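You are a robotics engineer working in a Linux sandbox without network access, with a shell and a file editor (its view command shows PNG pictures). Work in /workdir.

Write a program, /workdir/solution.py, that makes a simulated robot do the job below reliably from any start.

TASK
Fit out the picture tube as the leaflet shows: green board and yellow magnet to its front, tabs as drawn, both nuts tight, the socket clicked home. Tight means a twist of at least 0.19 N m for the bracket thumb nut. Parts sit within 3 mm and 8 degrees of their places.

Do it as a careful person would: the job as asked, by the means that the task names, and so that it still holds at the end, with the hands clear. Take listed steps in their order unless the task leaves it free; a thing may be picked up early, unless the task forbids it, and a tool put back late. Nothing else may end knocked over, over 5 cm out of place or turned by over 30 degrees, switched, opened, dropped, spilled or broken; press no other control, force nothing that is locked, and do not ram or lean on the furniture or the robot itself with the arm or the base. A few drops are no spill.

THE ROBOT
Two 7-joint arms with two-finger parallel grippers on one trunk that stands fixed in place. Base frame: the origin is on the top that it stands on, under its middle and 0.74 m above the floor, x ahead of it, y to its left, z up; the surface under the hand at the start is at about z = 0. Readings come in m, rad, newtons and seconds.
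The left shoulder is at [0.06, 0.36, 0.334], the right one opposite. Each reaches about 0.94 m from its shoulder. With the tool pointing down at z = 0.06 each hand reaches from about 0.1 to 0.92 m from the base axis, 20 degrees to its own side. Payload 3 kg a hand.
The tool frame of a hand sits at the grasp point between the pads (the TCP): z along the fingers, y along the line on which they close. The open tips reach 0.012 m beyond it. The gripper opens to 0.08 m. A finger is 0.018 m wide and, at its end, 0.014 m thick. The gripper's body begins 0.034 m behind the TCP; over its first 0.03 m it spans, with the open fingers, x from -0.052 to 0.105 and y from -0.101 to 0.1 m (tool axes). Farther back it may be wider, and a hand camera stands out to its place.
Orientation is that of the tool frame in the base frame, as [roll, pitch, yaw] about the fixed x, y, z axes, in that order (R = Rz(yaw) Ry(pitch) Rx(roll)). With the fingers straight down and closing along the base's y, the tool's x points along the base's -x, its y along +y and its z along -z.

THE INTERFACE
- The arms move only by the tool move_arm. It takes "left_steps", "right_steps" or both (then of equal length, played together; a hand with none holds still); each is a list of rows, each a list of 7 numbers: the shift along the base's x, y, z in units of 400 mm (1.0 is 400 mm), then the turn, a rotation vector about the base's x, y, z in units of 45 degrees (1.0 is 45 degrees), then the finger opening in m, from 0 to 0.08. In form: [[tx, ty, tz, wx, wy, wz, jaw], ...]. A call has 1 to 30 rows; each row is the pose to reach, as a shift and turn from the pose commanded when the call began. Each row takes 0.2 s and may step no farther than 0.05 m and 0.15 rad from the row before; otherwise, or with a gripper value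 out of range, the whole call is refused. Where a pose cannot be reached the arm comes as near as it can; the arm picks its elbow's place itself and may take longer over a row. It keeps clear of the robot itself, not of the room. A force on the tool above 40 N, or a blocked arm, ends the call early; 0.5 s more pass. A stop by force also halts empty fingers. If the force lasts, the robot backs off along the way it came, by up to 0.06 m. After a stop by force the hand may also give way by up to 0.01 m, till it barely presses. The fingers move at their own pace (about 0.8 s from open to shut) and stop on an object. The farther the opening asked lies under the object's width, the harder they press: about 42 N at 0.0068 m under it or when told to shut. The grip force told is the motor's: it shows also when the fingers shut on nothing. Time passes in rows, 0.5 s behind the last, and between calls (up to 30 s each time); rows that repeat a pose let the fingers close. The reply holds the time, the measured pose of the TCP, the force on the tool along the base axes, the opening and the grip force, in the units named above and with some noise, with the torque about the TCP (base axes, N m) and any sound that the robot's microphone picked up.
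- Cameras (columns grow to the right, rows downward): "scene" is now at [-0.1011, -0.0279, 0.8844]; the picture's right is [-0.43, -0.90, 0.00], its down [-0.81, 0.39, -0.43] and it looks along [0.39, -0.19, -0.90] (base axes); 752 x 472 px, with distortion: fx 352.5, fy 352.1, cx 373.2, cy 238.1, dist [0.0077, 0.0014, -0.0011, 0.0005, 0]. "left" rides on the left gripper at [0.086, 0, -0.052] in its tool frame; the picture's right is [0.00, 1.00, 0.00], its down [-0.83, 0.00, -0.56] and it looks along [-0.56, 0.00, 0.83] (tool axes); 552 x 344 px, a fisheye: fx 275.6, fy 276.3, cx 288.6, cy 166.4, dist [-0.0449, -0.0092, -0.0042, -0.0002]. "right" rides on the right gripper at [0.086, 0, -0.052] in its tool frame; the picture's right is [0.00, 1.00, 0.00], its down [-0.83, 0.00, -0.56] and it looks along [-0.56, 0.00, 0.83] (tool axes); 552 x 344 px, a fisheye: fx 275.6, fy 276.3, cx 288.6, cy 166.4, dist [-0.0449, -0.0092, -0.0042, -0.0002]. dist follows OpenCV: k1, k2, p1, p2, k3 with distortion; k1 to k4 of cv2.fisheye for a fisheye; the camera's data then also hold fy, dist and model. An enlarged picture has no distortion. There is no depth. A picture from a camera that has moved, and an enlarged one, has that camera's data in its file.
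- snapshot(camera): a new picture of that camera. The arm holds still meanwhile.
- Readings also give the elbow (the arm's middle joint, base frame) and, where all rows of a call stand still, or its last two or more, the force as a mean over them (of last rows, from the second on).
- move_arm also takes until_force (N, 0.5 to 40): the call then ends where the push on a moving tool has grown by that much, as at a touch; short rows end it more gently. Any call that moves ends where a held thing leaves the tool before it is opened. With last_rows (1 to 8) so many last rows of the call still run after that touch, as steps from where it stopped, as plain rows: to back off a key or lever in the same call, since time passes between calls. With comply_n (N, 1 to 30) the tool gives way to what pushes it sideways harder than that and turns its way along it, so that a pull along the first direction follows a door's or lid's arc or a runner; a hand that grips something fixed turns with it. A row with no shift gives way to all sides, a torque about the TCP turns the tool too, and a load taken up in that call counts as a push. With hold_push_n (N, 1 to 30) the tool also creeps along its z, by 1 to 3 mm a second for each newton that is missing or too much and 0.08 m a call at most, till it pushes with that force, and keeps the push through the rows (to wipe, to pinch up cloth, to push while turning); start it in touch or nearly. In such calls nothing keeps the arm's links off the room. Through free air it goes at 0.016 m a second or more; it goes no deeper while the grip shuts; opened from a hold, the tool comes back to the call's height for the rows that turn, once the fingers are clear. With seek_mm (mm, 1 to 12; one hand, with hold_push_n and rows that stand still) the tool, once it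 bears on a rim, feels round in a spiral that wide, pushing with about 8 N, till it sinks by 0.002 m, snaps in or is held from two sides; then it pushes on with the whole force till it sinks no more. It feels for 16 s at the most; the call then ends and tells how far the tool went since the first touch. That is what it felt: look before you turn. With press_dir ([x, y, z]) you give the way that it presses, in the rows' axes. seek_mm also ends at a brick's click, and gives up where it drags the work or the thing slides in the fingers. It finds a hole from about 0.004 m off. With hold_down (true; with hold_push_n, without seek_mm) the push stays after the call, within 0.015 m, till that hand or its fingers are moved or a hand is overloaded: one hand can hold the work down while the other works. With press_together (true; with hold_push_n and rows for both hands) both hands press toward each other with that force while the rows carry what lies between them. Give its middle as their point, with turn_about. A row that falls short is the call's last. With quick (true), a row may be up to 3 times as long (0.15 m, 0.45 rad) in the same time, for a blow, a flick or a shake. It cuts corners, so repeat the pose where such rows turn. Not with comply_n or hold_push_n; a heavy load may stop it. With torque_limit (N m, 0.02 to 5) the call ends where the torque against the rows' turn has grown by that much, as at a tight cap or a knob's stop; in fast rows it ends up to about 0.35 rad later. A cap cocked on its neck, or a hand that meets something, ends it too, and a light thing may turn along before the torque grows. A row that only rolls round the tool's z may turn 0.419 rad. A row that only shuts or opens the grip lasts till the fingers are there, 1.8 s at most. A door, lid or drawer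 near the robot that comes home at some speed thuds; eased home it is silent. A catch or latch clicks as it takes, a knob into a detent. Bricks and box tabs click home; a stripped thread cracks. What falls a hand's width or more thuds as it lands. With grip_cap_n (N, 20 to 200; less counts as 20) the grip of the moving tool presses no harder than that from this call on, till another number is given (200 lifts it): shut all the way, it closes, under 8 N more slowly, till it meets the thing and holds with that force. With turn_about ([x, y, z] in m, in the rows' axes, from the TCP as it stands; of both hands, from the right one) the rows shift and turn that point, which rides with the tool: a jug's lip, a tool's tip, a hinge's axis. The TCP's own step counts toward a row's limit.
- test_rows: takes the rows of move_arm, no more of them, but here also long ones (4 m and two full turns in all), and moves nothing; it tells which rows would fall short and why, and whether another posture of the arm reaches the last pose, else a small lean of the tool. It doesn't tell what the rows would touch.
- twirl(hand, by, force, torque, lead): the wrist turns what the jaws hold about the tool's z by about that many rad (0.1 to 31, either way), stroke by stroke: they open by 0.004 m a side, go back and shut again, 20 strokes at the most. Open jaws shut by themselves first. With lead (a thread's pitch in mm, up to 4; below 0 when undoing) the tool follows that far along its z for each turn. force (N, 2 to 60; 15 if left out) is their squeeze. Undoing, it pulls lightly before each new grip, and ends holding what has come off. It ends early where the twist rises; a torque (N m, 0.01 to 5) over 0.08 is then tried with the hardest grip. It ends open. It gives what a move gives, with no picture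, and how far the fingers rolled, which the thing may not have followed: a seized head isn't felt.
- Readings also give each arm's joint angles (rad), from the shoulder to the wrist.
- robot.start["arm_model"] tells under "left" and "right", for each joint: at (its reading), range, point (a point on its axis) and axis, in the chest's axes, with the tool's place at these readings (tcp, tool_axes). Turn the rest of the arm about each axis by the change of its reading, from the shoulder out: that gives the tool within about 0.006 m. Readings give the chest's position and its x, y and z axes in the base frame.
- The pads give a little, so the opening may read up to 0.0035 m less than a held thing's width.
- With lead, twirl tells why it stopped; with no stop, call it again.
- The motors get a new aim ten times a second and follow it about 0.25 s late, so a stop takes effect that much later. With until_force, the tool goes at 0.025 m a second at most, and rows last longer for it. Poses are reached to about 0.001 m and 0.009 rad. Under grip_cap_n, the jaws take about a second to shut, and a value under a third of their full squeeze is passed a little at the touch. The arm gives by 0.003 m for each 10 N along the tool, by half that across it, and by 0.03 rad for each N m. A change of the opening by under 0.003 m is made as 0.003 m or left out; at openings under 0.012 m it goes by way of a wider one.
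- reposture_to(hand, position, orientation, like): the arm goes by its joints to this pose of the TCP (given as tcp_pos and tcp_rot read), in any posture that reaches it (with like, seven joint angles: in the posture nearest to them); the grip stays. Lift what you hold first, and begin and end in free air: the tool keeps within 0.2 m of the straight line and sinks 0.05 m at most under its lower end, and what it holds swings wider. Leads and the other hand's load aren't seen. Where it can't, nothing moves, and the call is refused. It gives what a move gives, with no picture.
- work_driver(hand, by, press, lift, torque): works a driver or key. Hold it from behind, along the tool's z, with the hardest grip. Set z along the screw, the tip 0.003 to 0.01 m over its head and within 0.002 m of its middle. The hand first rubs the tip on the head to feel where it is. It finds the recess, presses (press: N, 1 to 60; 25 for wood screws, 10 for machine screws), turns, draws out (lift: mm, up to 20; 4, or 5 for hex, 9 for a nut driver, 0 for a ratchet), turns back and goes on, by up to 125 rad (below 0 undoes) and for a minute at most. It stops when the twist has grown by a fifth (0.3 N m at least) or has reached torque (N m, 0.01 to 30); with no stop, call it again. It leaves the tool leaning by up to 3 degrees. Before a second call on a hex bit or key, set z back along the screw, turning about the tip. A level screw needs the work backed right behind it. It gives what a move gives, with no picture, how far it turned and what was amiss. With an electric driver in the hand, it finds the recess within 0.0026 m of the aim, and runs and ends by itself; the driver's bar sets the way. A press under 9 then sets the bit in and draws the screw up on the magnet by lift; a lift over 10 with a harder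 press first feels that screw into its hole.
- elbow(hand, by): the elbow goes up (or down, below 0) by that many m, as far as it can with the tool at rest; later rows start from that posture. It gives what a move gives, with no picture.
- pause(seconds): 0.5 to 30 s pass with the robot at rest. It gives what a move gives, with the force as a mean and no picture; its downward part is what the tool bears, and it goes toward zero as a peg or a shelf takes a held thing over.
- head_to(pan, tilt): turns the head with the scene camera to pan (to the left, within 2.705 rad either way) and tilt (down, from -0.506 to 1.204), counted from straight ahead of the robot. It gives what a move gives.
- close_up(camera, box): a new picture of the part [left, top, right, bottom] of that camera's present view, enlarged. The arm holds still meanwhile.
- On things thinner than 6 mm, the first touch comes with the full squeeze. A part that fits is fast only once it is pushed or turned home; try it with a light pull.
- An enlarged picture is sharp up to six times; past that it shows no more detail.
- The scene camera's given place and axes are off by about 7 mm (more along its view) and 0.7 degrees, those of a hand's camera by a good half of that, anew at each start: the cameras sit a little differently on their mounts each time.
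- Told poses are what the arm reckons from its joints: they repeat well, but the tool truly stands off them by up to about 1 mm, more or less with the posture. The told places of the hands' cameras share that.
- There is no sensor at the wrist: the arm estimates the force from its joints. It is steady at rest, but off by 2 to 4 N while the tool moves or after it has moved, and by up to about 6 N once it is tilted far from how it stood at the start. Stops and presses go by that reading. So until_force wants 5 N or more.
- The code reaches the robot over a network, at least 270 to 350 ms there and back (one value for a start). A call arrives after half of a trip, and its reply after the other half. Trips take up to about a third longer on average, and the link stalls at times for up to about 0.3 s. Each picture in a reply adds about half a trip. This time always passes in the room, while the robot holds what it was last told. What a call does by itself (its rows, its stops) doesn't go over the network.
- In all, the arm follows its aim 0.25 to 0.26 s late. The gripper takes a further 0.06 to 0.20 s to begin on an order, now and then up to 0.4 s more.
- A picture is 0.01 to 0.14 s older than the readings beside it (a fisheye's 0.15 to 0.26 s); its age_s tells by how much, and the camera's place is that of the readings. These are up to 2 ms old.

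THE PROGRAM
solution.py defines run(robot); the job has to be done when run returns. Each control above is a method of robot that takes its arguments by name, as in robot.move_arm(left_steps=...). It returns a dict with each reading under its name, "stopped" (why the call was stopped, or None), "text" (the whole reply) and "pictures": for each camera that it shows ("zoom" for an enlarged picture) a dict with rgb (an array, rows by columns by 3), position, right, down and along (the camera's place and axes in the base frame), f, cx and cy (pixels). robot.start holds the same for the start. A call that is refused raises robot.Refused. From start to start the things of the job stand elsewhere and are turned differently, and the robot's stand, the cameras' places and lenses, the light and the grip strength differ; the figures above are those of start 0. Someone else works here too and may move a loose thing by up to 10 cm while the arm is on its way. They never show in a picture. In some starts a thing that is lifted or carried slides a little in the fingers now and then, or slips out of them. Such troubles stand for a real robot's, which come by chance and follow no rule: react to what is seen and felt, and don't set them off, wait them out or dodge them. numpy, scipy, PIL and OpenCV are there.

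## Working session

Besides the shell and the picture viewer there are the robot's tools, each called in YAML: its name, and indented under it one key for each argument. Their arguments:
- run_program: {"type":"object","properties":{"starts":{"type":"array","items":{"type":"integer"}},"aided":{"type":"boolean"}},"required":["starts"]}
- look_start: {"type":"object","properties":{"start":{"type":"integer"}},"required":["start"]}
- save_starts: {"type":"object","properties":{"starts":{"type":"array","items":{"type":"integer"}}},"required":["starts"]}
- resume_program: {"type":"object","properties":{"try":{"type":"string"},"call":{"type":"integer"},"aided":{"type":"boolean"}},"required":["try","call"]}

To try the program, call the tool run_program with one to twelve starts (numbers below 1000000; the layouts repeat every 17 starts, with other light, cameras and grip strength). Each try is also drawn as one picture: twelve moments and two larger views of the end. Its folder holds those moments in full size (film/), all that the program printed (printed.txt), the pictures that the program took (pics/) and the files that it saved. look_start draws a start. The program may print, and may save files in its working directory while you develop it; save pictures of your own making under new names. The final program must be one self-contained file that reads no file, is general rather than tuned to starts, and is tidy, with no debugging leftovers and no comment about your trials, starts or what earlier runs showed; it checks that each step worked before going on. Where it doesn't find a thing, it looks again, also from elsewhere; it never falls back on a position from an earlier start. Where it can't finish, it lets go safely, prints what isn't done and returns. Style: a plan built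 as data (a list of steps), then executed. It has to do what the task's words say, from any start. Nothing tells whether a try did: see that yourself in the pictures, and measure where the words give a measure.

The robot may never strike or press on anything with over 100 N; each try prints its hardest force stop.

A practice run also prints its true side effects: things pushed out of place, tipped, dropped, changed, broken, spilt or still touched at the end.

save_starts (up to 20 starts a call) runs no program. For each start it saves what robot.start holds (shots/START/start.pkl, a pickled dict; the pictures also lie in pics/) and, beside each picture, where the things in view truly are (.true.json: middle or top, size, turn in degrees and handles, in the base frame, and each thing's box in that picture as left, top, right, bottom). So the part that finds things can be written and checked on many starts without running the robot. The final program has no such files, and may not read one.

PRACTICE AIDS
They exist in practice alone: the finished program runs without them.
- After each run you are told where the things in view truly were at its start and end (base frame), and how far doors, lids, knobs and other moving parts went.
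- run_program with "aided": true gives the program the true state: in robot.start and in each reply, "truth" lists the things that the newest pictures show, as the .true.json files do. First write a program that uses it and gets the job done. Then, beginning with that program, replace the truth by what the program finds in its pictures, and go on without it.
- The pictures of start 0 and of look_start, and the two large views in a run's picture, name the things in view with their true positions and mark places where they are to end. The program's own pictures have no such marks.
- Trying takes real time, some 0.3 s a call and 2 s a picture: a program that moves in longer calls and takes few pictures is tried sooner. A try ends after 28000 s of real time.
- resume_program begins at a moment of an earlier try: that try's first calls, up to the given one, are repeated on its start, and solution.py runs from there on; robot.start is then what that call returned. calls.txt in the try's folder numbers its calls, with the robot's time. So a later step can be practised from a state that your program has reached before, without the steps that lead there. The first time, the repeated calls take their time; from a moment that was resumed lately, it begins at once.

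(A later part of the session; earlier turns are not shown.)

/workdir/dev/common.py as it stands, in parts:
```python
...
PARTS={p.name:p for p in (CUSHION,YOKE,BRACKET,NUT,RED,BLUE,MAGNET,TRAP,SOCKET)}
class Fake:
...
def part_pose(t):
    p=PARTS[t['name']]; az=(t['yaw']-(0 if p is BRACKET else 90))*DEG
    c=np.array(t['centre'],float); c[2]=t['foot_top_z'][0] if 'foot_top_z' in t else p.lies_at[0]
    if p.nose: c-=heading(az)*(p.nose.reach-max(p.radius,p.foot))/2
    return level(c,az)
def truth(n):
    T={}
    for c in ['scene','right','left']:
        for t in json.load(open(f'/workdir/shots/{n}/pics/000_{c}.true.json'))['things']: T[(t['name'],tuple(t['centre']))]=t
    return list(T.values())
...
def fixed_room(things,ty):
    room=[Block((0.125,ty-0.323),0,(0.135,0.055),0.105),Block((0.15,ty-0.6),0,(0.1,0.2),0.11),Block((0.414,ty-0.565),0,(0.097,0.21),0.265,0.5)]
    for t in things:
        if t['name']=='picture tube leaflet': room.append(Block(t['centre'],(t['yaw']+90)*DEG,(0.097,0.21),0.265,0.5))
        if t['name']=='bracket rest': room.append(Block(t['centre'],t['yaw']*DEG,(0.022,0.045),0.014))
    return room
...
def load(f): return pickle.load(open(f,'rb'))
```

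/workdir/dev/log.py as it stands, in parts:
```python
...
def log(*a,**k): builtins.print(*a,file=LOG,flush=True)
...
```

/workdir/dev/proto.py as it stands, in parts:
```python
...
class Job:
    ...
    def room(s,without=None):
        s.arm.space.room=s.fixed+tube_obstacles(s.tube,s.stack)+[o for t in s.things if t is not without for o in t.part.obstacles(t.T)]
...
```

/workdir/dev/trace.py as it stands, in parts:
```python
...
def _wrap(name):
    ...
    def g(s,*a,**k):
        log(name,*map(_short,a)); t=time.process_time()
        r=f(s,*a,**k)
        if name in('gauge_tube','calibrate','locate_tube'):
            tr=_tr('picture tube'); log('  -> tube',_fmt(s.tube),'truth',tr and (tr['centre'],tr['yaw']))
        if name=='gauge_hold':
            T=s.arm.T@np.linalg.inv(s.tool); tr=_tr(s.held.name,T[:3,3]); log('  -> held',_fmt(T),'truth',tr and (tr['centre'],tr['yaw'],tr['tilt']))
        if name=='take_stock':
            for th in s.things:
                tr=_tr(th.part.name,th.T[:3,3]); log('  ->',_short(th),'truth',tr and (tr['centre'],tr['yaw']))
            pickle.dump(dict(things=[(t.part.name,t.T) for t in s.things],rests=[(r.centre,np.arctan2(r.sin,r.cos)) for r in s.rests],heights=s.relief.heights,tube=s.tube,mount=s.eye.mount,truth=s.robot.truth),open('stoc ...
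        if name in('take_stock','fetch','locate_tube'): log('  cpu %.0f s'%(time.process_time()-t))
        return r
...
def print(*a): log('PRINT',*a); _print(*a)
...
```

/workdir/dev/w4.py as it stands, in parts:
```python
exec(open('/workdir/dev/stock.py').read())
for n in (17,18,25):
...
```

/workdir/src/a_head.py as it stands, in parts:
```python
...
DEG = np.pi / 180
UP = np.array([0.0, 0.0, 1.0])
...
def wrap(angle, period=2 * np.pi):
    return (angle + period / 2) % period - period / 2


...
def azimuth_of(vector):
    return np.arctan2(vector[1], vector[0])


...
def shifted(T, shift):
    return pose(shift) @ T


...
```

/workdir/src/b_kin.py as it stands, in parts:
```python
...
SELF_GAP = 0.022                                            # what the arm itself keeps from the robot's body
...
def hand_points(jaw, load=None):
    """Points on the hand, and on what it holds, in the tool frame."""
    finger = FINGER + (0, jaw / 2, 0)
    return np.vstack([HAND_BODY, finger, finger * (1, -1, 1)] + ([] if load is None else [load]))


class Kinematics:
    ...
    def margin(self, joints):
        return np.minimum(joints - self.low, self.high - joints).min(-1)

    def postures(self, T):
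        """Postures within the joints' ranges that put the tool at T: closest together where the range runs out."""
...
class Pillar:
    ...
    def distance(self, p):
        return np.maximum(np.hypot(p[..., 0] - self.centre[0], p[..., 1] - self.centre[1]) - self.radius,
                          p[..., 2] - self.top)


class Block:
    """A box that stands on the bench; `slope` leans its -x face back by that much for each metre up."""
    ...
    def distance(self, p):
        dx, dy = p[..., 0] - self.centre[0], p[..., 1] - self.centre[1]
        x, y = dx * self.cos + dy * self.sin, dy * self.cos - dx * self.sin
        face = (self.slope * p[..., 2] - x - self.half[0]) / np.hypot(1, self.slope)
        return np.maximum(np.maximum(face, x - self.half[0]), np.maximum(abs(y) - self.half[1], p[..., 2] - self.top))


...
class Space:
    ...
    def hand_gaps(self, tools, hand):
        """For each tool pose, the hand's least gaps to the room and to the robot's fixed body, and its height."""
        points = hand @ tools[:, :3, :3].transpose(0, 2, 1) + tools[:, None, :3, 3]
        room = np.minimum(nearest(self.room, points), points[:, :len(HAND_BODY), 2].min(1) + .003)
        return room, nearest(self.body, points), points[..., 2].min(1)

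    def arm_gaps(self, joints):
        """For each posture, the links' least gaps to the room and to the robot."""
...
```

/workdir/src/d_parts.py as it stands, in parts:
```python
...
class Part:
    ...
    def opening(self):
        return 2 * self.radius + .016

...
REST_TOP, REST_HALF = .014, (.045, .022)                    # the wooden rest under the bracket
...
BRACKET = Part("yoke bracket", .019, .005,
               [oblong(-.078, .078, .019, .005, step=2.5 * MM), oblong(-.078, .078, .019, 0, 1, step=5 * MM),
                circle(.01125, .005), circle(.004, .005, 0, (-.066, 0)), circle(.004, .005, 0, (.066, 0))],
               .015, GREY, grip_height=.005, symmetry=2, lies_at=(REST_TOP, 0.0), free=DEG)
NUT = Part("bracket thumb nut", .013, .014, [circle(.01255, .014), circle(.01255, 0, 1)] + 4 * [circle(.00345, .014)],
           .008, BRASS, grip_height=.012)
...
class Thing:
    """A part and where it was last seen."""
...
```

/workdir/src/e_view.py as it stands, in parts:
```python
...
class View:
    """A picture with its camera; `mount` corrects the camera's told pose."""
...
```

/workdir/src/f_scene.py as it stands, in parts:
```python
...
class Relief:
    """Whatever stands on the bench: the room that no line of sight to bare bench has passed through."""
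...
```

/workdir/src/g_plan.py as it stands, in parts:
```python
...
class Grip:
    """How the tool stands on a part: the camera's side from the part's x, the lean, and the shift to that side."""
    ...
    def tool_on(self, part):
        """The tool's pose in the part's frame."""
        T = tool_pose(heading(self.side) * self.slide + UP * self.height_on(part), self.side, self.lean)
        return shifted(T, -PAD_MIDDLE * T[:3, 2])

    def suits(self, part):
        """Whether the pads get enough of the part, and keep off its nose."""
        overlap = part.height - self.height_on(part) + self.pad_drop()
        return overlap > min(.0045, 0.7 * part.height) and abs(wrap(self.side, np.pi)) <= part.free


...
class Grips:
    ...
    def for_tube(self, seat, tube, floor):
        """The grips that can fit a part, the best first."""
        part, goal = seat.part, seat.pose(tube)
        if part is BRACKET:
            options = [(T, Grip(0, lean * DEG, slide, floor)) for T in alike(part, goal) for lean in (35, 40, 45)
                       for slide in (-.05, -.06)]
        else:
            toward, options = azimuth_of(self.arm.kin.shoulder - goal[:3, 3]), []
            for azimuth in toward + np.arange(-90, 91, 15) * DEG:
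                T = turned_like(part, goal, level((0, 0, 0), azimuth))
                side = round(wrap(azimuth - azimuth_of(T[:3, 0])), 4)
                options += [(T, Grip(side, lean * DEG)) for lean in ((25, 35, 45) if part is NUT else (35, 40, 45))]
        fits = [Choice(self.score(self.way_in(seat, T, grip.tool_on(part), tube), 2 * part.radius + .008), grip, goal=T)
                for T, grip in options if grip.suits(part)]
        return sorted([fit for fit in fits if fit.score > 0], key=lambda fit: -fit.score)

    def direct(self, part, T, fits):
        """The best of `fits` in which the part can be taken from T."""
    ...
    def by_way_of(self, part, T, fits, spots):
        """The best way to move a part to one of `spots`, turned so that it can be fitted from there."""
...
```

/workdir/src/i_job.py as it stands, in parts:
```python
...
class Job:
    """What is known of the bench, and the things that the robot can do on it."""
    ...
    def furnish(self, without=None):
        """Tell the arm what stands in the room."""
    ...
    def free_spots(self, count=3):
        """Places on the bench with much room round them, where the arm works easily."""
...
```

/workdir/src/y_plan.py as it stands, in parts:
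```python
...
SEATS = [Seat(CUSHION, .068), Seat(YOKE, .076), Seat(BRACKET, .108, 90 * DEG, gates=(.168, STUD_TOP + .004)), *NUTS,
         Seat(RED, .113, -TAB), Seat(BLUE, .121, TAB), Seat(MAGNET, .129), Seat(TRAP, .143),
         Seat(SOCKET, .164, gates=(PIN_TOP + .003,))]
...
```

```bash
cd /workdir; cat > dev/stock.py <<'EOF'
exec(open('/workdir/dev/vis.py').read())
def rundir(n,pat='03[12]'): return glob.glob('/workdir/runs/%s_start%d'%(pat,n))[0]
def stocked(n):
    run=rundir(n); J=Job(Fake(n%17)); S=load(sorted(glob.glob(run+'/stock*.pkl'))[-1]); J.tube=S['tube']; J.eye.mount=S['mount']
    J.things=[Thing(PARTS[k],T) for k,T in S['things']]; J.rests=[Block(c,a,REST_HALF,REST_TOP) for c,a in S['rests']]
    R=J.relief=Relief.__new__(Relief); R.heights=S['heights']; R.field=None
    xs,ys,R.zs=(np.arange(a,b,R.STEP) for a,b in zip(R.LOW,R.HIGH)); R.floor=np.stack(np.meshgrid(xs,ys,[0],indexing='ij'),-1)[:,:,0]
    R.centre,R.radius,R.top=(R.LOW+R.HIGH)[:2]/2,1,R.CEILING+.02
    J.truth=S['truth']; J.run=run
    return J
def pic(run,m,mount=None):
    f=glob.glob(run+'/pics/%03d_*.json'%m['n']); f=[g for g in f if 'true' not in g][0]; d=json.load(open(f)); d['rgb']=np.array(Image.open(f[:-4]+'png').convert('RGB'))
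    return View(d,m['mount'] if mount is None else mount)
def mapim(J,k=4):
    R=J.relief; im=cv2.applyColorMap(np.uint8(np.clip(R.heights/0.29*255,0,255)),cv2.COLORMAP_TURBO)[...,::-1]*(R.heights[...,None]>0)
    J.furnish()
    for o in J.arm.space.room[2:]+J.arm.space.body[:3]+J.arm.space.body[4:]: im[o.distance(R.floor-UP)<0]=200
    return cv2.resize(im[::-1,::-1][:,40:-20].copy(),None,fx=k,fy=k,interpolation=cv2.INTER_NEAREST)
def why(J,tools,jaw):
    S=J.arm.space; hand=hand_points(jaw); full=S.room; out=[]
    for o in full:
        S.room=[o]; g=S.hand_gaps(np.array(tools),hand)[0].min()
        if g<0.008: out.append('%s@%s %.1f'%(type(o).__name__,np.round(o.centre,2),g*1000))
    S.room=full; own=S.hand_gaps(np.array(tools),hand)[1].min()
    arm=[]
    for T in tools:
        q=J.arm.kin.postures(T)
        if not len(q): arm.append('unreach'); continue
        r,o=S.arm_gaps(q); m=J.arm.kin.margin(q); sc=np.min([(r-.006)*7,(o-SELF_GAP)*11,m],0); k=sc.argmax(); arm.append('r%.0f o%.0f m%.2f'%(r[k]*1000,o[k]*1000,m[k]))
    return 'own %.0f | %s | %s'%(own*1000,'; '.join(out),'; '.join(arm))
EOF
cat > dev/w6.py <<'EOF'
exec(open('/workdir/dev/stock.py').read())
for n in range(17):
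    J=stocked(n); errs=[]; ang=[]
    for th in J.things:
        c=min([t for t in J.truth.values() if t['name']==th.part.name],key=lambda t:np.linalg.norm(np.subtract(t['centre'],th.T[:3,3]))); T=part_pose(c)
        errs.append(np.linalg.norm(T[:2,3]-th.T[:2,3])*1000)
        if th.part.symmetry: ang.append(abs(wrap(azimuth_of(T[:3,0])-azimuth_of(th.T[:3,0]),2*np.pi/th.part.symmetry))/DEG)
    L=open(J.run+'/log.txt').read().split('\n'); R=J.relief
    low=min((R.heights[np.linalg.norm(R.floor[...,:2]-t['centre'][:2],axis=-1)<.006].max()-t['foot_top_z'][1],t['name']) for t in J.truth.values() if t['name'] not in PARTS and t['name'] not in('picture tube','bracket rest') and -1.05<t['centre'][1]<.45 and 'leaflet' not in t['name'])
    rack=R.heights[(abs(R.floor[...,1]-J.tube[1,3]+.298)<.005)&(abs(R.floor[...,0]-.15)<.1)]
    print(n,len(J.things),'err %.1f'%max(errs),'ang',np.round(ang).tolist(),'cal',[l.split()[3] for l in L if 'fit calibrate' in l],'rack %.3f %.3f'%(rack.mean(),rack.max()),'low %.3f %s'%low,[l.split()[1] for l in L if 'cpu' in l])
EOF
python3 dev/w6.py
```

```text
0 10 err 4.1 ang [0.0, 1.0, 2.0, 1.0, 2.0, 1.0] cal ['0.82', '0.69'] rack 0.078 0.110 low -0.010 nylon collar ['21', '68', '55']
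1 10 err 1.7 ang [0.0, 2.0, 2.0, 0.0, 1.0, 1.0] cal ['0.88', '0.85'] rack 0.069 0.105 low -0.010 nylon collar ['22', '71']
2 10 err 2.5 ang [0.0, 1.0, 2.0, 0.0, 2.0, 1.0] cal ['0.86', '0.85'] rack 0.082 0.110 low -0.010 nylon collar ['22', '66']
3 10 err 2.0 ang [0.0, 0.0, 0.0, 2.0, 0.0, 1.0] cal ['0.86', '0.79'] rack 0.085 0.140 low -0.002 detent star ['22', '71']
4 10 err 2.1 ang [1.0, 1.0, 2.0, 0.0, 1.0, 1.0] cal ['0.85', '0.75'] rack 0.070 0.105 low -0.002 detent star ['21', '68']
5 10 err 3.9 ang [3.0, 0.0, 4.0, 0.0, 1.0, 0.0] cal ['0.86', '0.67'] rack 0.072 0.115 low -0.010 nylon collar ['21', '69']
6 10 err 1.7 ang [0.0, 3.0, 0.0, 2.0, 1.0, 2.0] cal ['0.90', '0.88'] rack 0.073 0.110 low -0.010 nylon collar ['22', '73']
7 10 err 3.5 ang [0.0, 0.0, 3.0, 1.0, 1.0, 12.0] cal ['0.87', '0.79'] rack 0.078 0.135 low 0.003 detent star ['22', '73']
8 10 err 0.8 ang [0.0, 4.0, 1.0, 0.0, 2.0, 1.0] cal ['0.90', '0.87'] rack 0.071 0.115 low 0.003 detent star ['22', '72']
9 10 err 2.2 ang [1.0, 0.0, 3.0, 0.0, 2.0, 0.0] cal ['0.67', '0.23', '0.88', '0.79'] rack 0.071 0.115 low -0.002 detent star ['22', '69']
10 10 err 1.3 ang [0.0, 2.0, 2.0, 0.0, 0.0, 3.0] cal ['0.88', '0.88'] rack 0.074 0.110 low -0.002 detent star ['22', '71']
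11 10 err 1.5 ang [0.0, 2.0, 0.0, 2.0, 3.0, 0.0] cal ['0.86', '0.80'] rack 0.079 0.135 low -0.010 nylon collar ['22', '70']
12 10 err 1.2 ang [0.0, 3.0, 1.0, 0.0, 2.0, 1.0] cal ['0.89', '0.68'] rack 0.076 0.125 low -0.002 detent star ['22', '70']
13 10 err 2.8 ang [1.0, 1.0, 1.0, 0.0, 2.0, 0.0] cal ['0.87', '0.80'] rack 0.080 0.110 low -0.010 nylon collar ['22', '72']
14 10 err 1.3 ang [0.0, 0.0, 4.0, 2.0, 2.0, 1.0] cal ['0.88', '0.83'] rack 0.082 0.160 low -0.002 detent star ['22', '70']
15 10 err 2.3 ang [0.0, 1.0, 4.0, 2.0, 1.0, 1.0] cal ['0.79', '0.67'] rack 0.079 0.110 low -0.010 nylon collar ['22', '69']
16 10 err 1.8 ang [0.0, 2.0, 0.0, 2.0, 2.0, 2.0] cal ['0.86', '0.76'] rack 0.076 0.120 low 0.003 detent star ['22', '70']
```

```bash
cd /workdir; sed -i 's/for lean in (35, 40, 45)$/for lean in (20, 25, 30, 40)/; s/for slide in (-.05, -.06)\]/for slide in (-.05, -.06, -.07)]/' src/g_plan.py; grep -n "slide in" -B1 src/g_plan.py; cat > dev/w1.py <<'EOF'
exec(open('/workdir/dev/stock.py').read())
for n in map(int,sys.argv[1:]):
    J=stocked(n)
    for seat in SEATS:
        part=seat.part; t=time.time(); ways=[]
        for thing in [t for t in J.things if t.part is part]:
            J.furnish(without=thing); fits=J.grips.for_tube(seat,J.tube,thing.T[2,3]); ways.append((J.grips.direct(part,thing.T,fits),thing))
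        way,thing=max(ways,key=lambda w:w[0].score); s=''; best=way.score
        if not fits: print('  ',part.name,'NO FITS'); continue
        if way.score<min(.05,.7*fits[0].score) and part is not BRACKET:
            J.furnish(without=thing); d=J.grips.by_way_of(part,thing.T,fits,[thing.T[:3,3],*J.free_spots()]); best=max(best,d.score)
            s='detour %.3f'%d.score+(' lean %.0f'%(d.grip.lean/DEG) if d.grip else '')
        if best<.05 or part is BRACKET: print('%d %-14s %s fit %.3f direct %.3f %s %s'%(n,part.name[-14:],thing.T[:2,3],fits[0].score,way.score,'side %.0f lean %.0f sl %.2f'%(way.grip.side/DEG,way.grip.lean/DEG,way.grip.slide) if way.grip else '',s))
        J.things.remove(thing); J.fitted.append(seat)
EOF
export OMP_NUM_THREADS=1; time (python3 dev/w1.py 0 1 2 3 4 5 6 7 8 > /tmp/a.txt 2>&1 & python3 dev/w1.py 9 10 11 12 13 14 15 16 > /tmp/b.txt 2>&1; wait); cat /tmp/a.txt /tmp/b.txt
```

```text
113-            options = [(T, Grip(0, lean * DEG, slide, floor)) for T in alike(part, goal) for lean in (20, 25, 30, 40)
114:                       for slide in (-.05, -.06, -.07)]
0 yoke bracket   [ 0.314 -0.541] fit 0.102 direct 0.047 side 0 lean 40 sl -0.07 
1 yoke bracket   [ 0.27  -0.388] fit 0.242 direct 0.171 side 0 lean 20 sl -0.07 
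1 cket thumb nut [ 0.179 -0.46 ] fit 0.205 direct 0.000  detour 0.000
2 yoke bracket   [ 0.227 -0.592] fit 0.230 direct 0.225 side 0 lean 40 sl -0.07 
3 yoke bracket   [ 0.279 -0.534] fit 0.087 direct 0.059 side 0 lean 40 sl -0.06 
4 yoke bracket   [ 0.255 -0.38 ] fit 0.243 direct 0.133 side 0 lean 40 sl -0.07 
4 cket thumb nut [ 0.208 -0.453] fit 0.206 direct 0.000  detour 0.000
5 r cushion ring [0.082 0.005] fit 0.219 direct 0.000  detour 0.000
5 eflection yoke [ 0.128 -0.475] fit 0.221 direct 0.000  detour 0.012 lean -20
5 yoke bracket   [ 0.357 -0.484] fit 0.104 direct 0.000  
5 ion trap       [ 0.286 -0.236] fit 0.198 direct 0.000  detour 0.008 lean 55
6 eflection yoke [ 0.118 -0.239] fit 0.224 direct 0.000  detour 0.016 lean -20
6 yoke bracket   [ 0.306 -0.526] fit 0.096 direct 0.000  
6  centring ring [ 0.091 -0.479] fit 0.224 direct 0.000  detour 0.000
7 yoke bracket   [ 0.281 -0.486] fit 0.107 direct 0.060 side 0 lean 40 sl -0.05 
8 yoke bracket   [ 0.312 -0.474] fit 0.112 direct 0.026 side 0 lean 30 sl -0.06 
8 cket thumb nut [ 0.153 -0.422] fit 0.197 direct 0.000  detour 0.000
9 yoke bracket   [ 0.348 -0.484] fit 0.103 direct 0.000  
10 yoke bracket   [ 0.252 -0.543] fit 0.091 direct 0.094 side 0 lean 40 sl -0.07 
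11 yoke bracket   [ 0.248 -0.482] fit 0.110 direct 0.112 side 0 lean 40 sl -0.07 
12 yoke bracket   [ 0.276 -0.472] fit 0.108 direct 0.088 side 0 lean 40 sl -0.06 
13 yoke bracket   [ 0.197 -0.579] fit 0.230 direct 0.147 side 0 lean 40 sl -0.07 
14 yoke bracket   [ 0.264 -0.483] fit 0.108 direct 0.087 side 0 lean 40 sl -0.07 
15 yoke bracket   [ 0.224 -0.586] fit 0.231 direct 0.223 side 0 lean 30 sl -0.07 
16 yoke bracket   [ 0.238 -0.493] fit 0.107 direct 0.109 side 0 lean 40 sl -0.07 
real	2m0.276s
user	3m44.770s
sys	0m2.960s
```

```bash
cd /workdir; cat >> dev/stock.py <<'EOF'
def soft(J,tools,jaw):
    S=J.arm.space; r,o,_=S.hand_gaps(np.array(tools),hand_points(jaw)); sc=min((r.min()-.0015)*25,(o.min()-SELF_GAP)*11)
    if sc<-.25: return sc
    for T in tools:
        q=J.arm.kin.postures(T)
        if not len(q): return -1
        r,o=S.arm_gaps(q); sc=min(sc,np.min([(r-.006)*7,(o-SELF_GAP)*11,J.arm.kin.margin(q)],0).max())
    return sc
def upto(n,name,near):
    J=stocked(n); th=min([t for t in J.things if name in t.part.name],key=lambda t:np.linalg.norm(t.T[:2,3]-near))
    k=[s.part for s in SEATS].index(th.part)+(th.part is NUT); J.fitted=SEATS[:k]; J.things=[t for t in J.things if t.part not in [s.part for s in J.fitted]]; J.furnish(without=th)
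    return J,th
EOF
cat > dev/w4.py <<'EOF'
exec(open('/workdir/dev/stock.py').read())
for n,name,near in [(1,'nut',(.18,-.46)),(4,'nut',(.2,-.45)),(8,'nut',(.15,-.42)),(5,'cushion',(0,0)),(5,'deflection',(0,0)),(5,'trap',(0,0)),(6,'deflection',(0,0)),(6,'red',(0,0))]:
    J,th=upto(n,name,near); part=th.part; res=[]
    for lean in (-40,-30,-20,-10,0,10,20,30,40,50,55,60,65):
        for side in range(0,360,10):
            g=Grip(side*DEG,lean*DEG); tools=[shifted(th.T@g.tool_on(part),UP*z) for z in (.03,0)]
            res.append((soft(J,tools,part.opening()),side,lean,g.suits(part),tools))
    res.sort(key=lambda r:-r[0]); print(n,name,th.T[:2,3],'az %.0f'%(azimuth_of(th.T[:3,0])/DEG))
    for r in [r for r in res if r[3]][:2]+[r for r in res if not r[3]][:1]: print('   %.3f side %d (abs %.0f) lean %d suits %d'%(r[0],r[1],wrap(r[1]*DEG+azimuth_of(th.T[:3,0]))/DEG,r[2],r[3]),why(J,r[4],part.opening()))
EOF
OMP_NUM_THREADS=1 python3 dev/w4.py
```

```text
1 nut [ 0.179 -0.46 ] az 0
   -0.033 side 100 (abs 100) lean 10 suits 1 own 19 | Relief@[ 0.38 -0.3 ] 1.5 | r27 o36 m0.15; r22 o40 m0.14
   -0.068 side 100 (abs 100) lean 0 suits 1 own 16 |  | r56 o30 m0.10; r36 o39 m0.13
   -0.059 side 210 (abs -150) lean 65 suits 0 own 17 | Block@[ 1.24 -0.3 ] 5.0; Relief@[ 0.38 -0.3 ] -0.6; Block@[ 0.27 -0.39] -0.8; Block@[ 0.26 -0.25] 5.0; Block@[ 0.26 -0.25] 5.0; Block@[ 0.26 -0.25] 5.0; Pillar@[ 0.26 -0.25] 5.0; Pillar@[ 0.26 -0.25] 5.0; Pillar@[ 0.26 -0.25] 5.0; Pillar@[ 0.26 -0.18] 5.0; Pillar@[ 0.26 -0.18] 5.0; Pillar@[ 0.26 -0.32] 5.0; Pillar@[ 0.26 -0.32] 5.0; Pillar@[ 0.26 -0.25] 5.0; Pillar@[ 0.26 -0.25] 5.0; Block@[ 0.24 -0.25] 5.0; Block@[ 0.26 -0.25] 5.0; Pillar@[ 0.26 -0.32] 5.0; Pillar@[ 0.21 -0.1 ] 5.0; Pillar@[0.29 0.03] 5.0; Block@[0.28 0.02] 5.0; Pillar@[ 0.15 -0.16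] 5.0; Block@[ 0.15 -0.14] 5.0; Pillar@[ 0.34 -0.08] 5.0; Block@[ 0.35 -0.06] 5.0; Pillar@[ 0.38 -0.47] 5.0 | r13 o36 m0.21; r13 o35 m0.32
4 nut [ 0.208 -0.453] az 0
   0.073 side 100 (abs 100) lean 10 suits 1 own 29 | Relief@[ 0.38 -0.3 ] 6.6 | r31 o43 m0.15; r19 o40 m0.20
   0.065 side 110 (abs 110) lean 0 suits 1 own 29 | Relief@[ 0.38 -0.3 ] 4.1 | r45 o49 m0.15; r38 o42 m0.17
   -0.077 side 190 (abs -170) lean 65 suits 0 own 60 | Block@[ 1.24 -0.3 ] 5.0; Relief@[ 0.38 -0.3 ] -1.6; Block@[ 0.25 -0.38] 1.9; Block@[ 0.26 -0.25] 5.0; Block@[ 0.26 -0.25] 5.0; Block@[ 0.26 -0.25] 5.0; Pillar@[ 0.26 -0.25] 5.0; Pillar@[ 0.26 -0.25] 5.0; Pillar@[ 0.26 -0.25] 5.0; Pillar@[ 0.26 -0.18] 5.0; Pillar@[ 0.26 -0.18] 5.0; Pillar@[ 0.26 -0.32] 5.0; Pillar@[ 0.26 -0.32] 5.0; Pillar@[ 0.26 -0.25] 5.0; Pillar@[ 0.26 -0.25] 5.0; Block@[ 0.24 -0.25] 5.0; Block@[ 0.26 -0.25] 5.0; Pillar@[ 0.26 -0.32] 5.0; Pillar@[0.31 0.01] 5.0; Pillar@[0.2  0.02] 5.0; Block@[0.19 0.01] 5.0; Pillar@[ 0.44 -0.16] 5.0; Block@[ 0.44 -0.17] 5.0; Pillar@[ 0.44 -0.34] 5.0; Pillar@[ 0.4  -0.02] 5.0; Block@[ 0.39 -0.  ] 5.0 | r39 o41 m0.34; r26 o41 m0.37
8 nut [ 0.153 -0.422] az 0
   -0.181 side 350 (abs -10) lean -20 suits 1 own 7 | Block@[ 0.31 -0.47] 5.8; Block@[ 0.26 -0.35] 0.5; Block@[ 0.26 -0.35] 3.9; Pillar@[ 0.26 -0.42] 2.9; Pillar@[ 0.26 -0.42] 5.4; Pillar@[ 0.26 -0.35] 4.5; Block@[ 0.24 -0.35] 4.5; Block@[ 0.26 -0.35] -5.7; Pillar@[ 0.26 -0.42] -4.6 | r1 o32 m0.06; r-6 o40 m0.20
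   -0.203 side 90 (abs 90) lean 55 suits 1 own 4 | Block@[ 1.24 -0.3 ] 5.0; Relief@[ 0.38 -0.3 ] 5.0; Block@[ 0.31 -0.47] 5.0; Block@[ 0.26 -0.35] 5.0; Block@[ 0.26 -0.35] 5.0; Block@[ 0.26 -0.35] 5.0; Pillar@[ 0.26 -0.35] 5.0; Pillar@[ 0.26 -0.35] 5.0; Pillar@[ 0.26 -0.35] 5.0; Pillar@[ 0.26 -0.28] 5.0; Pillar@[ 0.26 -0.28] 5.0; Pillar@[ 0.26 -0.42] 5.0; Pillar@[ 0.26 -0.42] 5.0; Pillar@[ 0.26 -0.35] 5.0; Pillar@[ 0.26 -0.35] 5.0; Block@[ 0.24 -0.35] 5.0; Block@[ 0.26 -0.35] 5.0; Pillar@[ 0.26 -0.42] 4.3; Pillar@[ 0.26 -0.07] 5.0; Block@[ 0.25 -0.07] 5.0; Pillar@[ 0.24 -0.21] 5.0; Block@[ 0.22 -0.21] 5.0; Pillar@[ 0.42 -0.29] 5.0; Block@[ 0.42 -0.27] 5.0; Pillar@[ 0.1  -0.06] 5.0; Pillar@[ 0.43 -0.52] 5.0 | r22 o29 m0.11; r6 o38 m0.21
   -0.158 side 90 (abs 90) lean 60 suits 0 own 8 | Block@[ 1.24 -0.3 ] 5.0; Relief@[ 0.38 -0.3 ] 5.0; Block@[ 0.31 -0.47] 5.0; Block@[ 0.26 -0.35] 5.0; Block@[ 0.26 -0.35] 5.0; Block@[ 0.26 -0.35] 5.0; Pillar@[ 0.26 -0.35] 5.0; Pillar@[ 0.26 -0.35] 5.0; Pillar@[ 0.26 -0.35] 5.0; Pillar@[ 0.26 -0.28] 5.0; Pillar@[ 0.26 -0.28] 5.0; Pillar@[ 0.26 -0.42] 5.0; Pillar@[ 0.26 -0.42] 5.0; Pillar@[ 0.26 -0.35] 5.0; Pillar@[ 0.26 -0.35] 5.0; Block@[ 0.24 -0.35] 5.0; Block@[ 0.26 -0.35] 5.0; Pillar@[ 0.26 -0.42] 5.0; Pillar@[ 0.26 -0.07] 5.0; Block@[ 0.25 -0.07] 5.0; Pillar@[ 0.24 -0.21] 5.0; Block@[ 0.22 -0.21] 5.0; Pillar@[ 0.42 -0.29] 5.0; Block@[ 0.42 -0.27] 5.0; Pillar@[ 0.1  -0.06] 5.0; Pillar@[ 0.43 -0.52] 5.0 | r7 o34 m0.09; r-9 o35 m0.05
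5 cushion [0.082 0.005] az 0
   0.055 side 180 (abs -180) lean 50 suits 1 own 27 | Block@[ 1.24 -0.3 ] 7.1; Relief@[ 0.38 -0.3 ] 7.1; Block@[ 0.36 -0.48] 7.1; Block@[ 0.26 -0.35] 7.1; Block@[ 0.26 -0.35] 7.1; Block@[ 0.26 -0.35] 7.1; Pillar@[ 0.26 -0.35] 7.1; Pillar@[ 0.26 -0.35] 7.1; Pillar@[ 0.26 -0.35] 7.1; Pillar@[ 0.26 -0.28] 7.1; Pillar@[ 0.26 -0.28] 7.1; Pillar@[ 0.26 -0.42] 7.1; Pillar@[ 0.26 -0.42] 7.1; Pillar@[ 0.24 -0.55] 7.1; Pillar@[ 0.2  -0.48] 7.1; Pillar@[ 0.13 -0.48] 7.1; Block@[ 0.12 -0.49] 7.1; Pillar@[ 0.24 -0.07] 7.1; Block@[ 0.36 -0.48] 7.1; Pillar@[ 0.29 -0.24] 7.1; Block@[ 0.27 -0.23] 7.1; Pillar@[ 0.38 -0.38] 7.1; Block@[ 0.39 -0.38] 7.1; Pillar@[ 0.34 -0.14] 7.1; Block@[ 0.33 -0.15] 7.1; Pillar@[ 0.4  -0.57] 7.1 | r60 o45 m0.43; r40 o45 m0.47
   0.030 side 170 (abs 170) lean 50 suits 1 own 25 | Block@[ 1.24 -0.3 ] 7.1; Relief@[ 0.38 -0.3 ] 7.1; Block@[ 0.36 -0.48] 7.1; Block@[ 0.26 -0.35] 7.1; Block@[ 0.26 -0.35] 7.1; Block@[ 0.26 -0.35] 7.1; Pillar@[ 0.26 -0.35] 7.1; Pillar@[ 0.26 -0.35] 7.1; Pillar@[ 0.26 -0.35] 7.1; Pillar@[ 0.26 -0.28] 7.1; Pillar@[ 0.26 -0.28] 7.1; Pillar@[ 0.26 -0.42] 7.1; Pillar@[ 0.26 -0.42] 7.1; Pillar@[ 0.24 -0.55] 7.1; Pillar@[ 0.2  -0.48] 7.1; Pillar@[ 0.13 -0.48] 7.1; Block@[ 0.12 -0.49] 7.1; Pillar@[ 0.24 -0.07] 7.1; Block@[ 0.36 -0.48] 7.1; Pillar@[ 0.29 -0.24] 7.1; Block@[ 0.27 -0.23] 7.1; Pillar@[ 0.38 -0.38] 7.1; Block@[ 0.39 -0.38] 7.1; Pillar@[ 0.34 -0.14] 7.1; Block@[ 0.33 -0.15] 7.1; Pillar@[ 0.4  -0.57] 7.1 | r60 o44 m0.35; r40 o44 m0.39
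   0.088 side 0 (abs 0) lean -40 suits 0 own 34 | Block@[ 1.24 -0.3 ] 5.0; Relief@[ 0.38 -0.3 ] 5.0; Block@[ 0.36 -0.48] 5.0; Block@[ 0.26 -0.35] 5.0; Block@[ 0.26 -0.35] 5.0; Block@[ 0.26 -0.35] 5.0; Pillar@[ 0.26 -0.35] 5.0; Pillar@[ 0.26 -0.35] 5.0; Pillar@[ 0.26 -0.35] 5.0; Pillar@[ 0.26 -0.28] 5.0; Pillar@[ 0.26 -0.28] 5.0; Pillar@[ 0.26 -0.42] 5.0; Pillar@[ 0.26 -0.42] 5.0; Pillar@[ 0.24 -0.55] 5.0; Pillar@[ 0.2  -0.48] 5.0; Pillar@[ 0.13 -0.48] 5.0; Block@[ 0.12 -0.49] 5.0; Pillar@[ 0.24 -0.07] 5.0; Block@[ 0.36 -0.48] 5.0; Pillar@[ 0.29 -0.24] 5.0; Block@[ 0.27 -0.23] 5.0; Pillar@[ 0.38 -0.38] 5.0; Block@[ 0.39 -0.38] 5.0; Pillar@[ 0.34 -0.14] 5.0; Block@[ 0.33 -0.15] 5.0; Pillar@[ 0.4  -0.57] 5.0 | r60 o53 m0.44; r60 o53 m0.46
5 deflection [ 0.128 -0.475] az -119
   0.006 side 30 (abs -89) lean -20 suits 1 own 23 |  | r43 o43 m0.16; r47 o41 m0.19
   -0.003 side 30 (abs -89) lean -40 suits 1 own 22 | Block@[ 1.24 -0.3 ] 5.0; Relief@[ 0.38 -0.3 ] 5.0; Block@[ 0.36 -0.48] 5.0; Block@[ 0.26 -0.35] 5.0; Block@[ 0.26 -0.35] 5.0; Block@[ 0.26 -0.35] 5.0; Pillar@[ 0.26 -0.35] 5.0; Pillar@[ 0.26 -0.35] 5.0; Pillar@[ 0.26 -0.35] 5.0; Pillar@[ 0.26 -0.28] 5.0; Pillar@[ 0.26 -0.28] 5.0; Pillar@[ 0.26 -0.42] 5.0; Pillar@[ 0.26 -0.42] 5.0; Pillar@[ 0.26 -0.35] 5.0; Pillar@[ 0.24 -0.55] 5.0; Pillar@[ 0.2  -0.48] 5.0; Pillar@[ 0.24 -0.07] 5.0; Block@[ 0.36 -0.48] 5.0; Pillar@[ 0.29 -0.24] 5.0; Block@[ 0.27 -0.23] 5.0; Pillar@[ 0.38 -0.38] 5.0; Block@[ 0.39 -0.38] 5.0; Pillar@[ 0.34 -0.14] 5.0; Block@[ 0.33 -0.15] 5.0; Pillar@[ 0.4  -0.57] 5.0 | r55 o41 m0.04; r38 o42 m0.06
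   0.123 side 60 (abs -59) lean -20 suits 0 own 33 |  | r36 o41 m0.14; r32 o40 m0.19
5 trap [ 0.286 -0.236] az 155
   0.036 side 160 (abs -45) lean 55 suits 1 own 60 | Block@[ 1.24 -0.3 ] 5.0; Relief@[ 0.38 -0.3 ] 5.0; Block@[ 0.36 -0.48] 5.0; Block@[ 0.26 -0.35] 5.0; Block@[ 0.26 -0.35] 5.0; Block@[ 0.26 -0.35] 5.0; Pillar@[ 0.26 -0.35] 5.0; Pillar@[ 0.26 -0.35] 5.0; Pillar@[ 0.26 -0.35] 5.0; Pillar@[ 0.26 -0.28] 5.0; Pillar@[ 0.26 -0.28] 5.0; Pillar@[ 0.26 -0.42] 5.0; Pillar@[ 0.26 -0.42] 5.0; Pillar@[ 0.26 -0.35] 5.0; Pillar@[ 0.26 -0.35] 5.0; Block@[ 0.24 -0.35] 5.0; Block@[ 0.26 -0.35] 2.9; Pillar@[ 0.26 -0.42] 5.0; Pillar@[ 0.26 -0.28] 5.0; Pillar@[ 0.26 -0.35] 5.0; Block@[ 0.25 -0.34] 5.0; Pillar@[ 0.26 -0.35] 5.0; Block@[ 0.25 -0.36] 5.0; Pillar@[ 0.26 -0.35] 5.0; Pillar@[ 0.4  -0.57] 5.0 | r60 o38 m0.17; r49 o37 m0.23
   0.029 side 160 (abs -45) lean 50 suits 1 own 60 | Block@[ 1.24 -0.3 ] 7.1; Relief@[ 0.38 -0.3 ] 7.1; Block@[ 0.36 -0.48] 7.1; Block@[ 0.26 -0.35] 4.9; Block@[ 0.26 -0.35] 7.1; Block@[ 0.26 -0.35] 7.1; Pillar@[ 0.26 -0.35] 7.1; Pillar@[ 0.26 -0.35] 7.1; Pillar@[ 0.26 -0.35] 7.1; Pillar@[ 0.26 -0.28] 7.1; Pillar@[ 0.26 -0.28] 7.1; Pillar@[ 0.26 -0.42] 7.1; Pillar@[ 0.26 -0.42] 7.1; Pillar@[ 0.26 -0.35] 7.1; Pillar@[ 0.26 -0.35] 7.1; Block@[ 0.24 -0.35] 7.1; Block@[ 0.26 -0.35] 2.7; Pillar@[ 0.26 -0.42] 7.1; Pillar@[ 0.26 -0.28] 6.8; Pillar@[ 0.26 -0.35] 7.1; Block@[ 0.25 -0.34] 7.1; Pillar@[ 0.26 -0.35] 7.1; Block@[ 0.25 -0.36] 7.1; Pillar@[ 0.26 -0.35] 7.1; Pillar@[ 0.4  -0.57] 7.1 | r60 o39 m0.15; r50 o39 m0.19
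   0.181 side 140 (abs -65) lean 40 suits 0 own 60 |  | r60 o41 m0.18; r47 o41 m0.21
6 deflection [ 0.118 -0.239] az -54
   0.010 side 150 (abs 96) lean -20 suits 1 own 23 |  | r60 o40 m0.17; r60 o40 m0.25
   0.004 side 150 (abs 96) lean -30 suits 1 own 22 |  | r60 o36 m0.03; r60 o27 m0.05
   0.192 side 280 (abs -134) lean 55 suits 0 own 39 |  | r50 o44 m0.28; r43 o43 m0.31
6 red [ 0.091 -0.479] az 167
   0.061 side 140 (abs -53) lean -30 suits 1 own 29 | Block@[ 1.24 -0.3 ] 5.0; Relief@[ 0.38 -0.3 ] 5.0; Block@[ 0.31 -0.53] 5.0; Block@[ 0.26 -0.4 ] 5.0; Block@[ 0.26 -0.4 ] 5.0; Block@[ 0.26 -0.4 ] 5.0; Pillar@[ 0.26 -0.4 ] 5.0; Pillar@[ 0.26 -0.4 ] 5.0; Pillar@[ 0.26 -0.4 ] 5.0; Pillar@[ 0.26 -0.33] 5.0; Pillar@[ 0.26 -0.33] 5.0; Pillar@[ 0.26 -0.47] 5.0; Pillar@[ 0.26 -0.47] 5.0; Pillar@[ 0.26 -0.4 ] 5.0; Pillar@[ 0.26 -0.4 ] 5.0; Block@[ 0.24 -0.4 ] 5.0; Block@[ 0.26 -0.4 ] 5.0; Pillar@[ 0.26 -0.47] 5.0; Pillar@[ 0.26 -0.33] 5.0; Pillar@[ 0.24 -0.24] 5.0; Pillar@[ 0.42 -0.27] 5.0; Block@[ 0.41 -0.28] 5.0; Pillar@[ 0.34 -0.21] 5.0; Block@[ 0.34 -0.22] 5.0; Pillar@[ 0.33 -0.62] 5.0 | r37 o41 m0.06; r24 o41 m0.11
   0.044 side 150 (abs -43) lean -30 suits 1 own 26 | Block@[ 1.24 -0.3 ] 5.0; Relief@[ 0.38 -0.3 ] 5.0; Block@[ 0.31 -0.53] 5.0; Block@[ 0.26 -0.4 ] 5.0; Block@[ 0.26 -0.4 ] 5.0; Block@[ 0.26 -0.4 ] 5.0; Pillar@[ 0.26 -0.4 ] 5.0; Pillar@[ 0.26 -0.4 ] 5.0; Pillar@[ 0.26 -0.4 ] 5.0; Pillar@[ 0.26 -0.33] 5.0; Pillar@[ 0.26 -0.33] 5.0; Pillar@[ 0.26 -0.47] 5.0; Pillar@[ 0.26 -0.47] 5.0; Pillar@[ 0.26 -0.4 ] 5.0; Pillar@[ 0.26 -0.4 ] 5.0; Block@[ 0.24 -0.4 ] 5.0; Block@[ 0.26 -0.4 ] 5.0; Pillar@[ 0.26 -0.47] 5.0; Pillar@[ 0.26 -0.33] 5.0; Pillar@[ 0.24 -0.24] 5.0; Pillar@[ 0.42 -0.27] 5.0; Block@[ 0.41 -0.28] 5.0; Pillar@[ 0.34 -0.21] 5.0; Block@[ 0.34 -0.22] 5.0; Pillar@[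 0.33 -0.62] 5.0 | r46 o41 m0.08; r29 o41 m0.14
   0.063 side 320 (abs 127) lean 55 suits 0 own 28 | Block@[ 1.24 -0.3 ] 5.0; Relief@[ 0.38 -0.3 ] 5.0; Block@[ 0.31 -0.53] 5.0; Block@[ 0.26 -0.4 ] 4.6; Block@[ 0.26 -0.4 ] 5.0; Block@[ 0.26 -0.4 ] 5.0; Pillar@[ 0.26 -0.4 ] 5.0; Pillar@[ 0.26 -0.4 ] 5.0; Pillar@[ 0.26 -0.4 ] 5.0; Pillar@[ 0.26 -0.33] 5.0; Pillar@[ 0.26 -0.33] 5.0; Pillar@[ 0.26 -0.47] 5.0; Pillar@[ 0.26 -0.47] 5.0; Pillar@[ 0.26 -0.4 ] 5.0; Pillar@[ 0.26 -0.4 ] 5.0; Block@[ 0.24 -0.4 ] 5.0; Block@[ 0.26 -0.4 ] 5.0; Pillar@[ 0.26 -0.47] 5.0; Pillar@[ 0.26 -0.33] 5.0; Pillar@[ 0.24 -0.24] 5.0; Pillar@[ 0.42 -0.27] 5.0; Block@[ 0.41 -0.28] 5.0; Pillar@[ 0.34 -0.21] 5.0; Block@[ 0.34 -0.22] 5.0; Pillar@[ 0.33 -0.62] 5.0 | r38 o38 m0.19; r17 o40 m0.24
```

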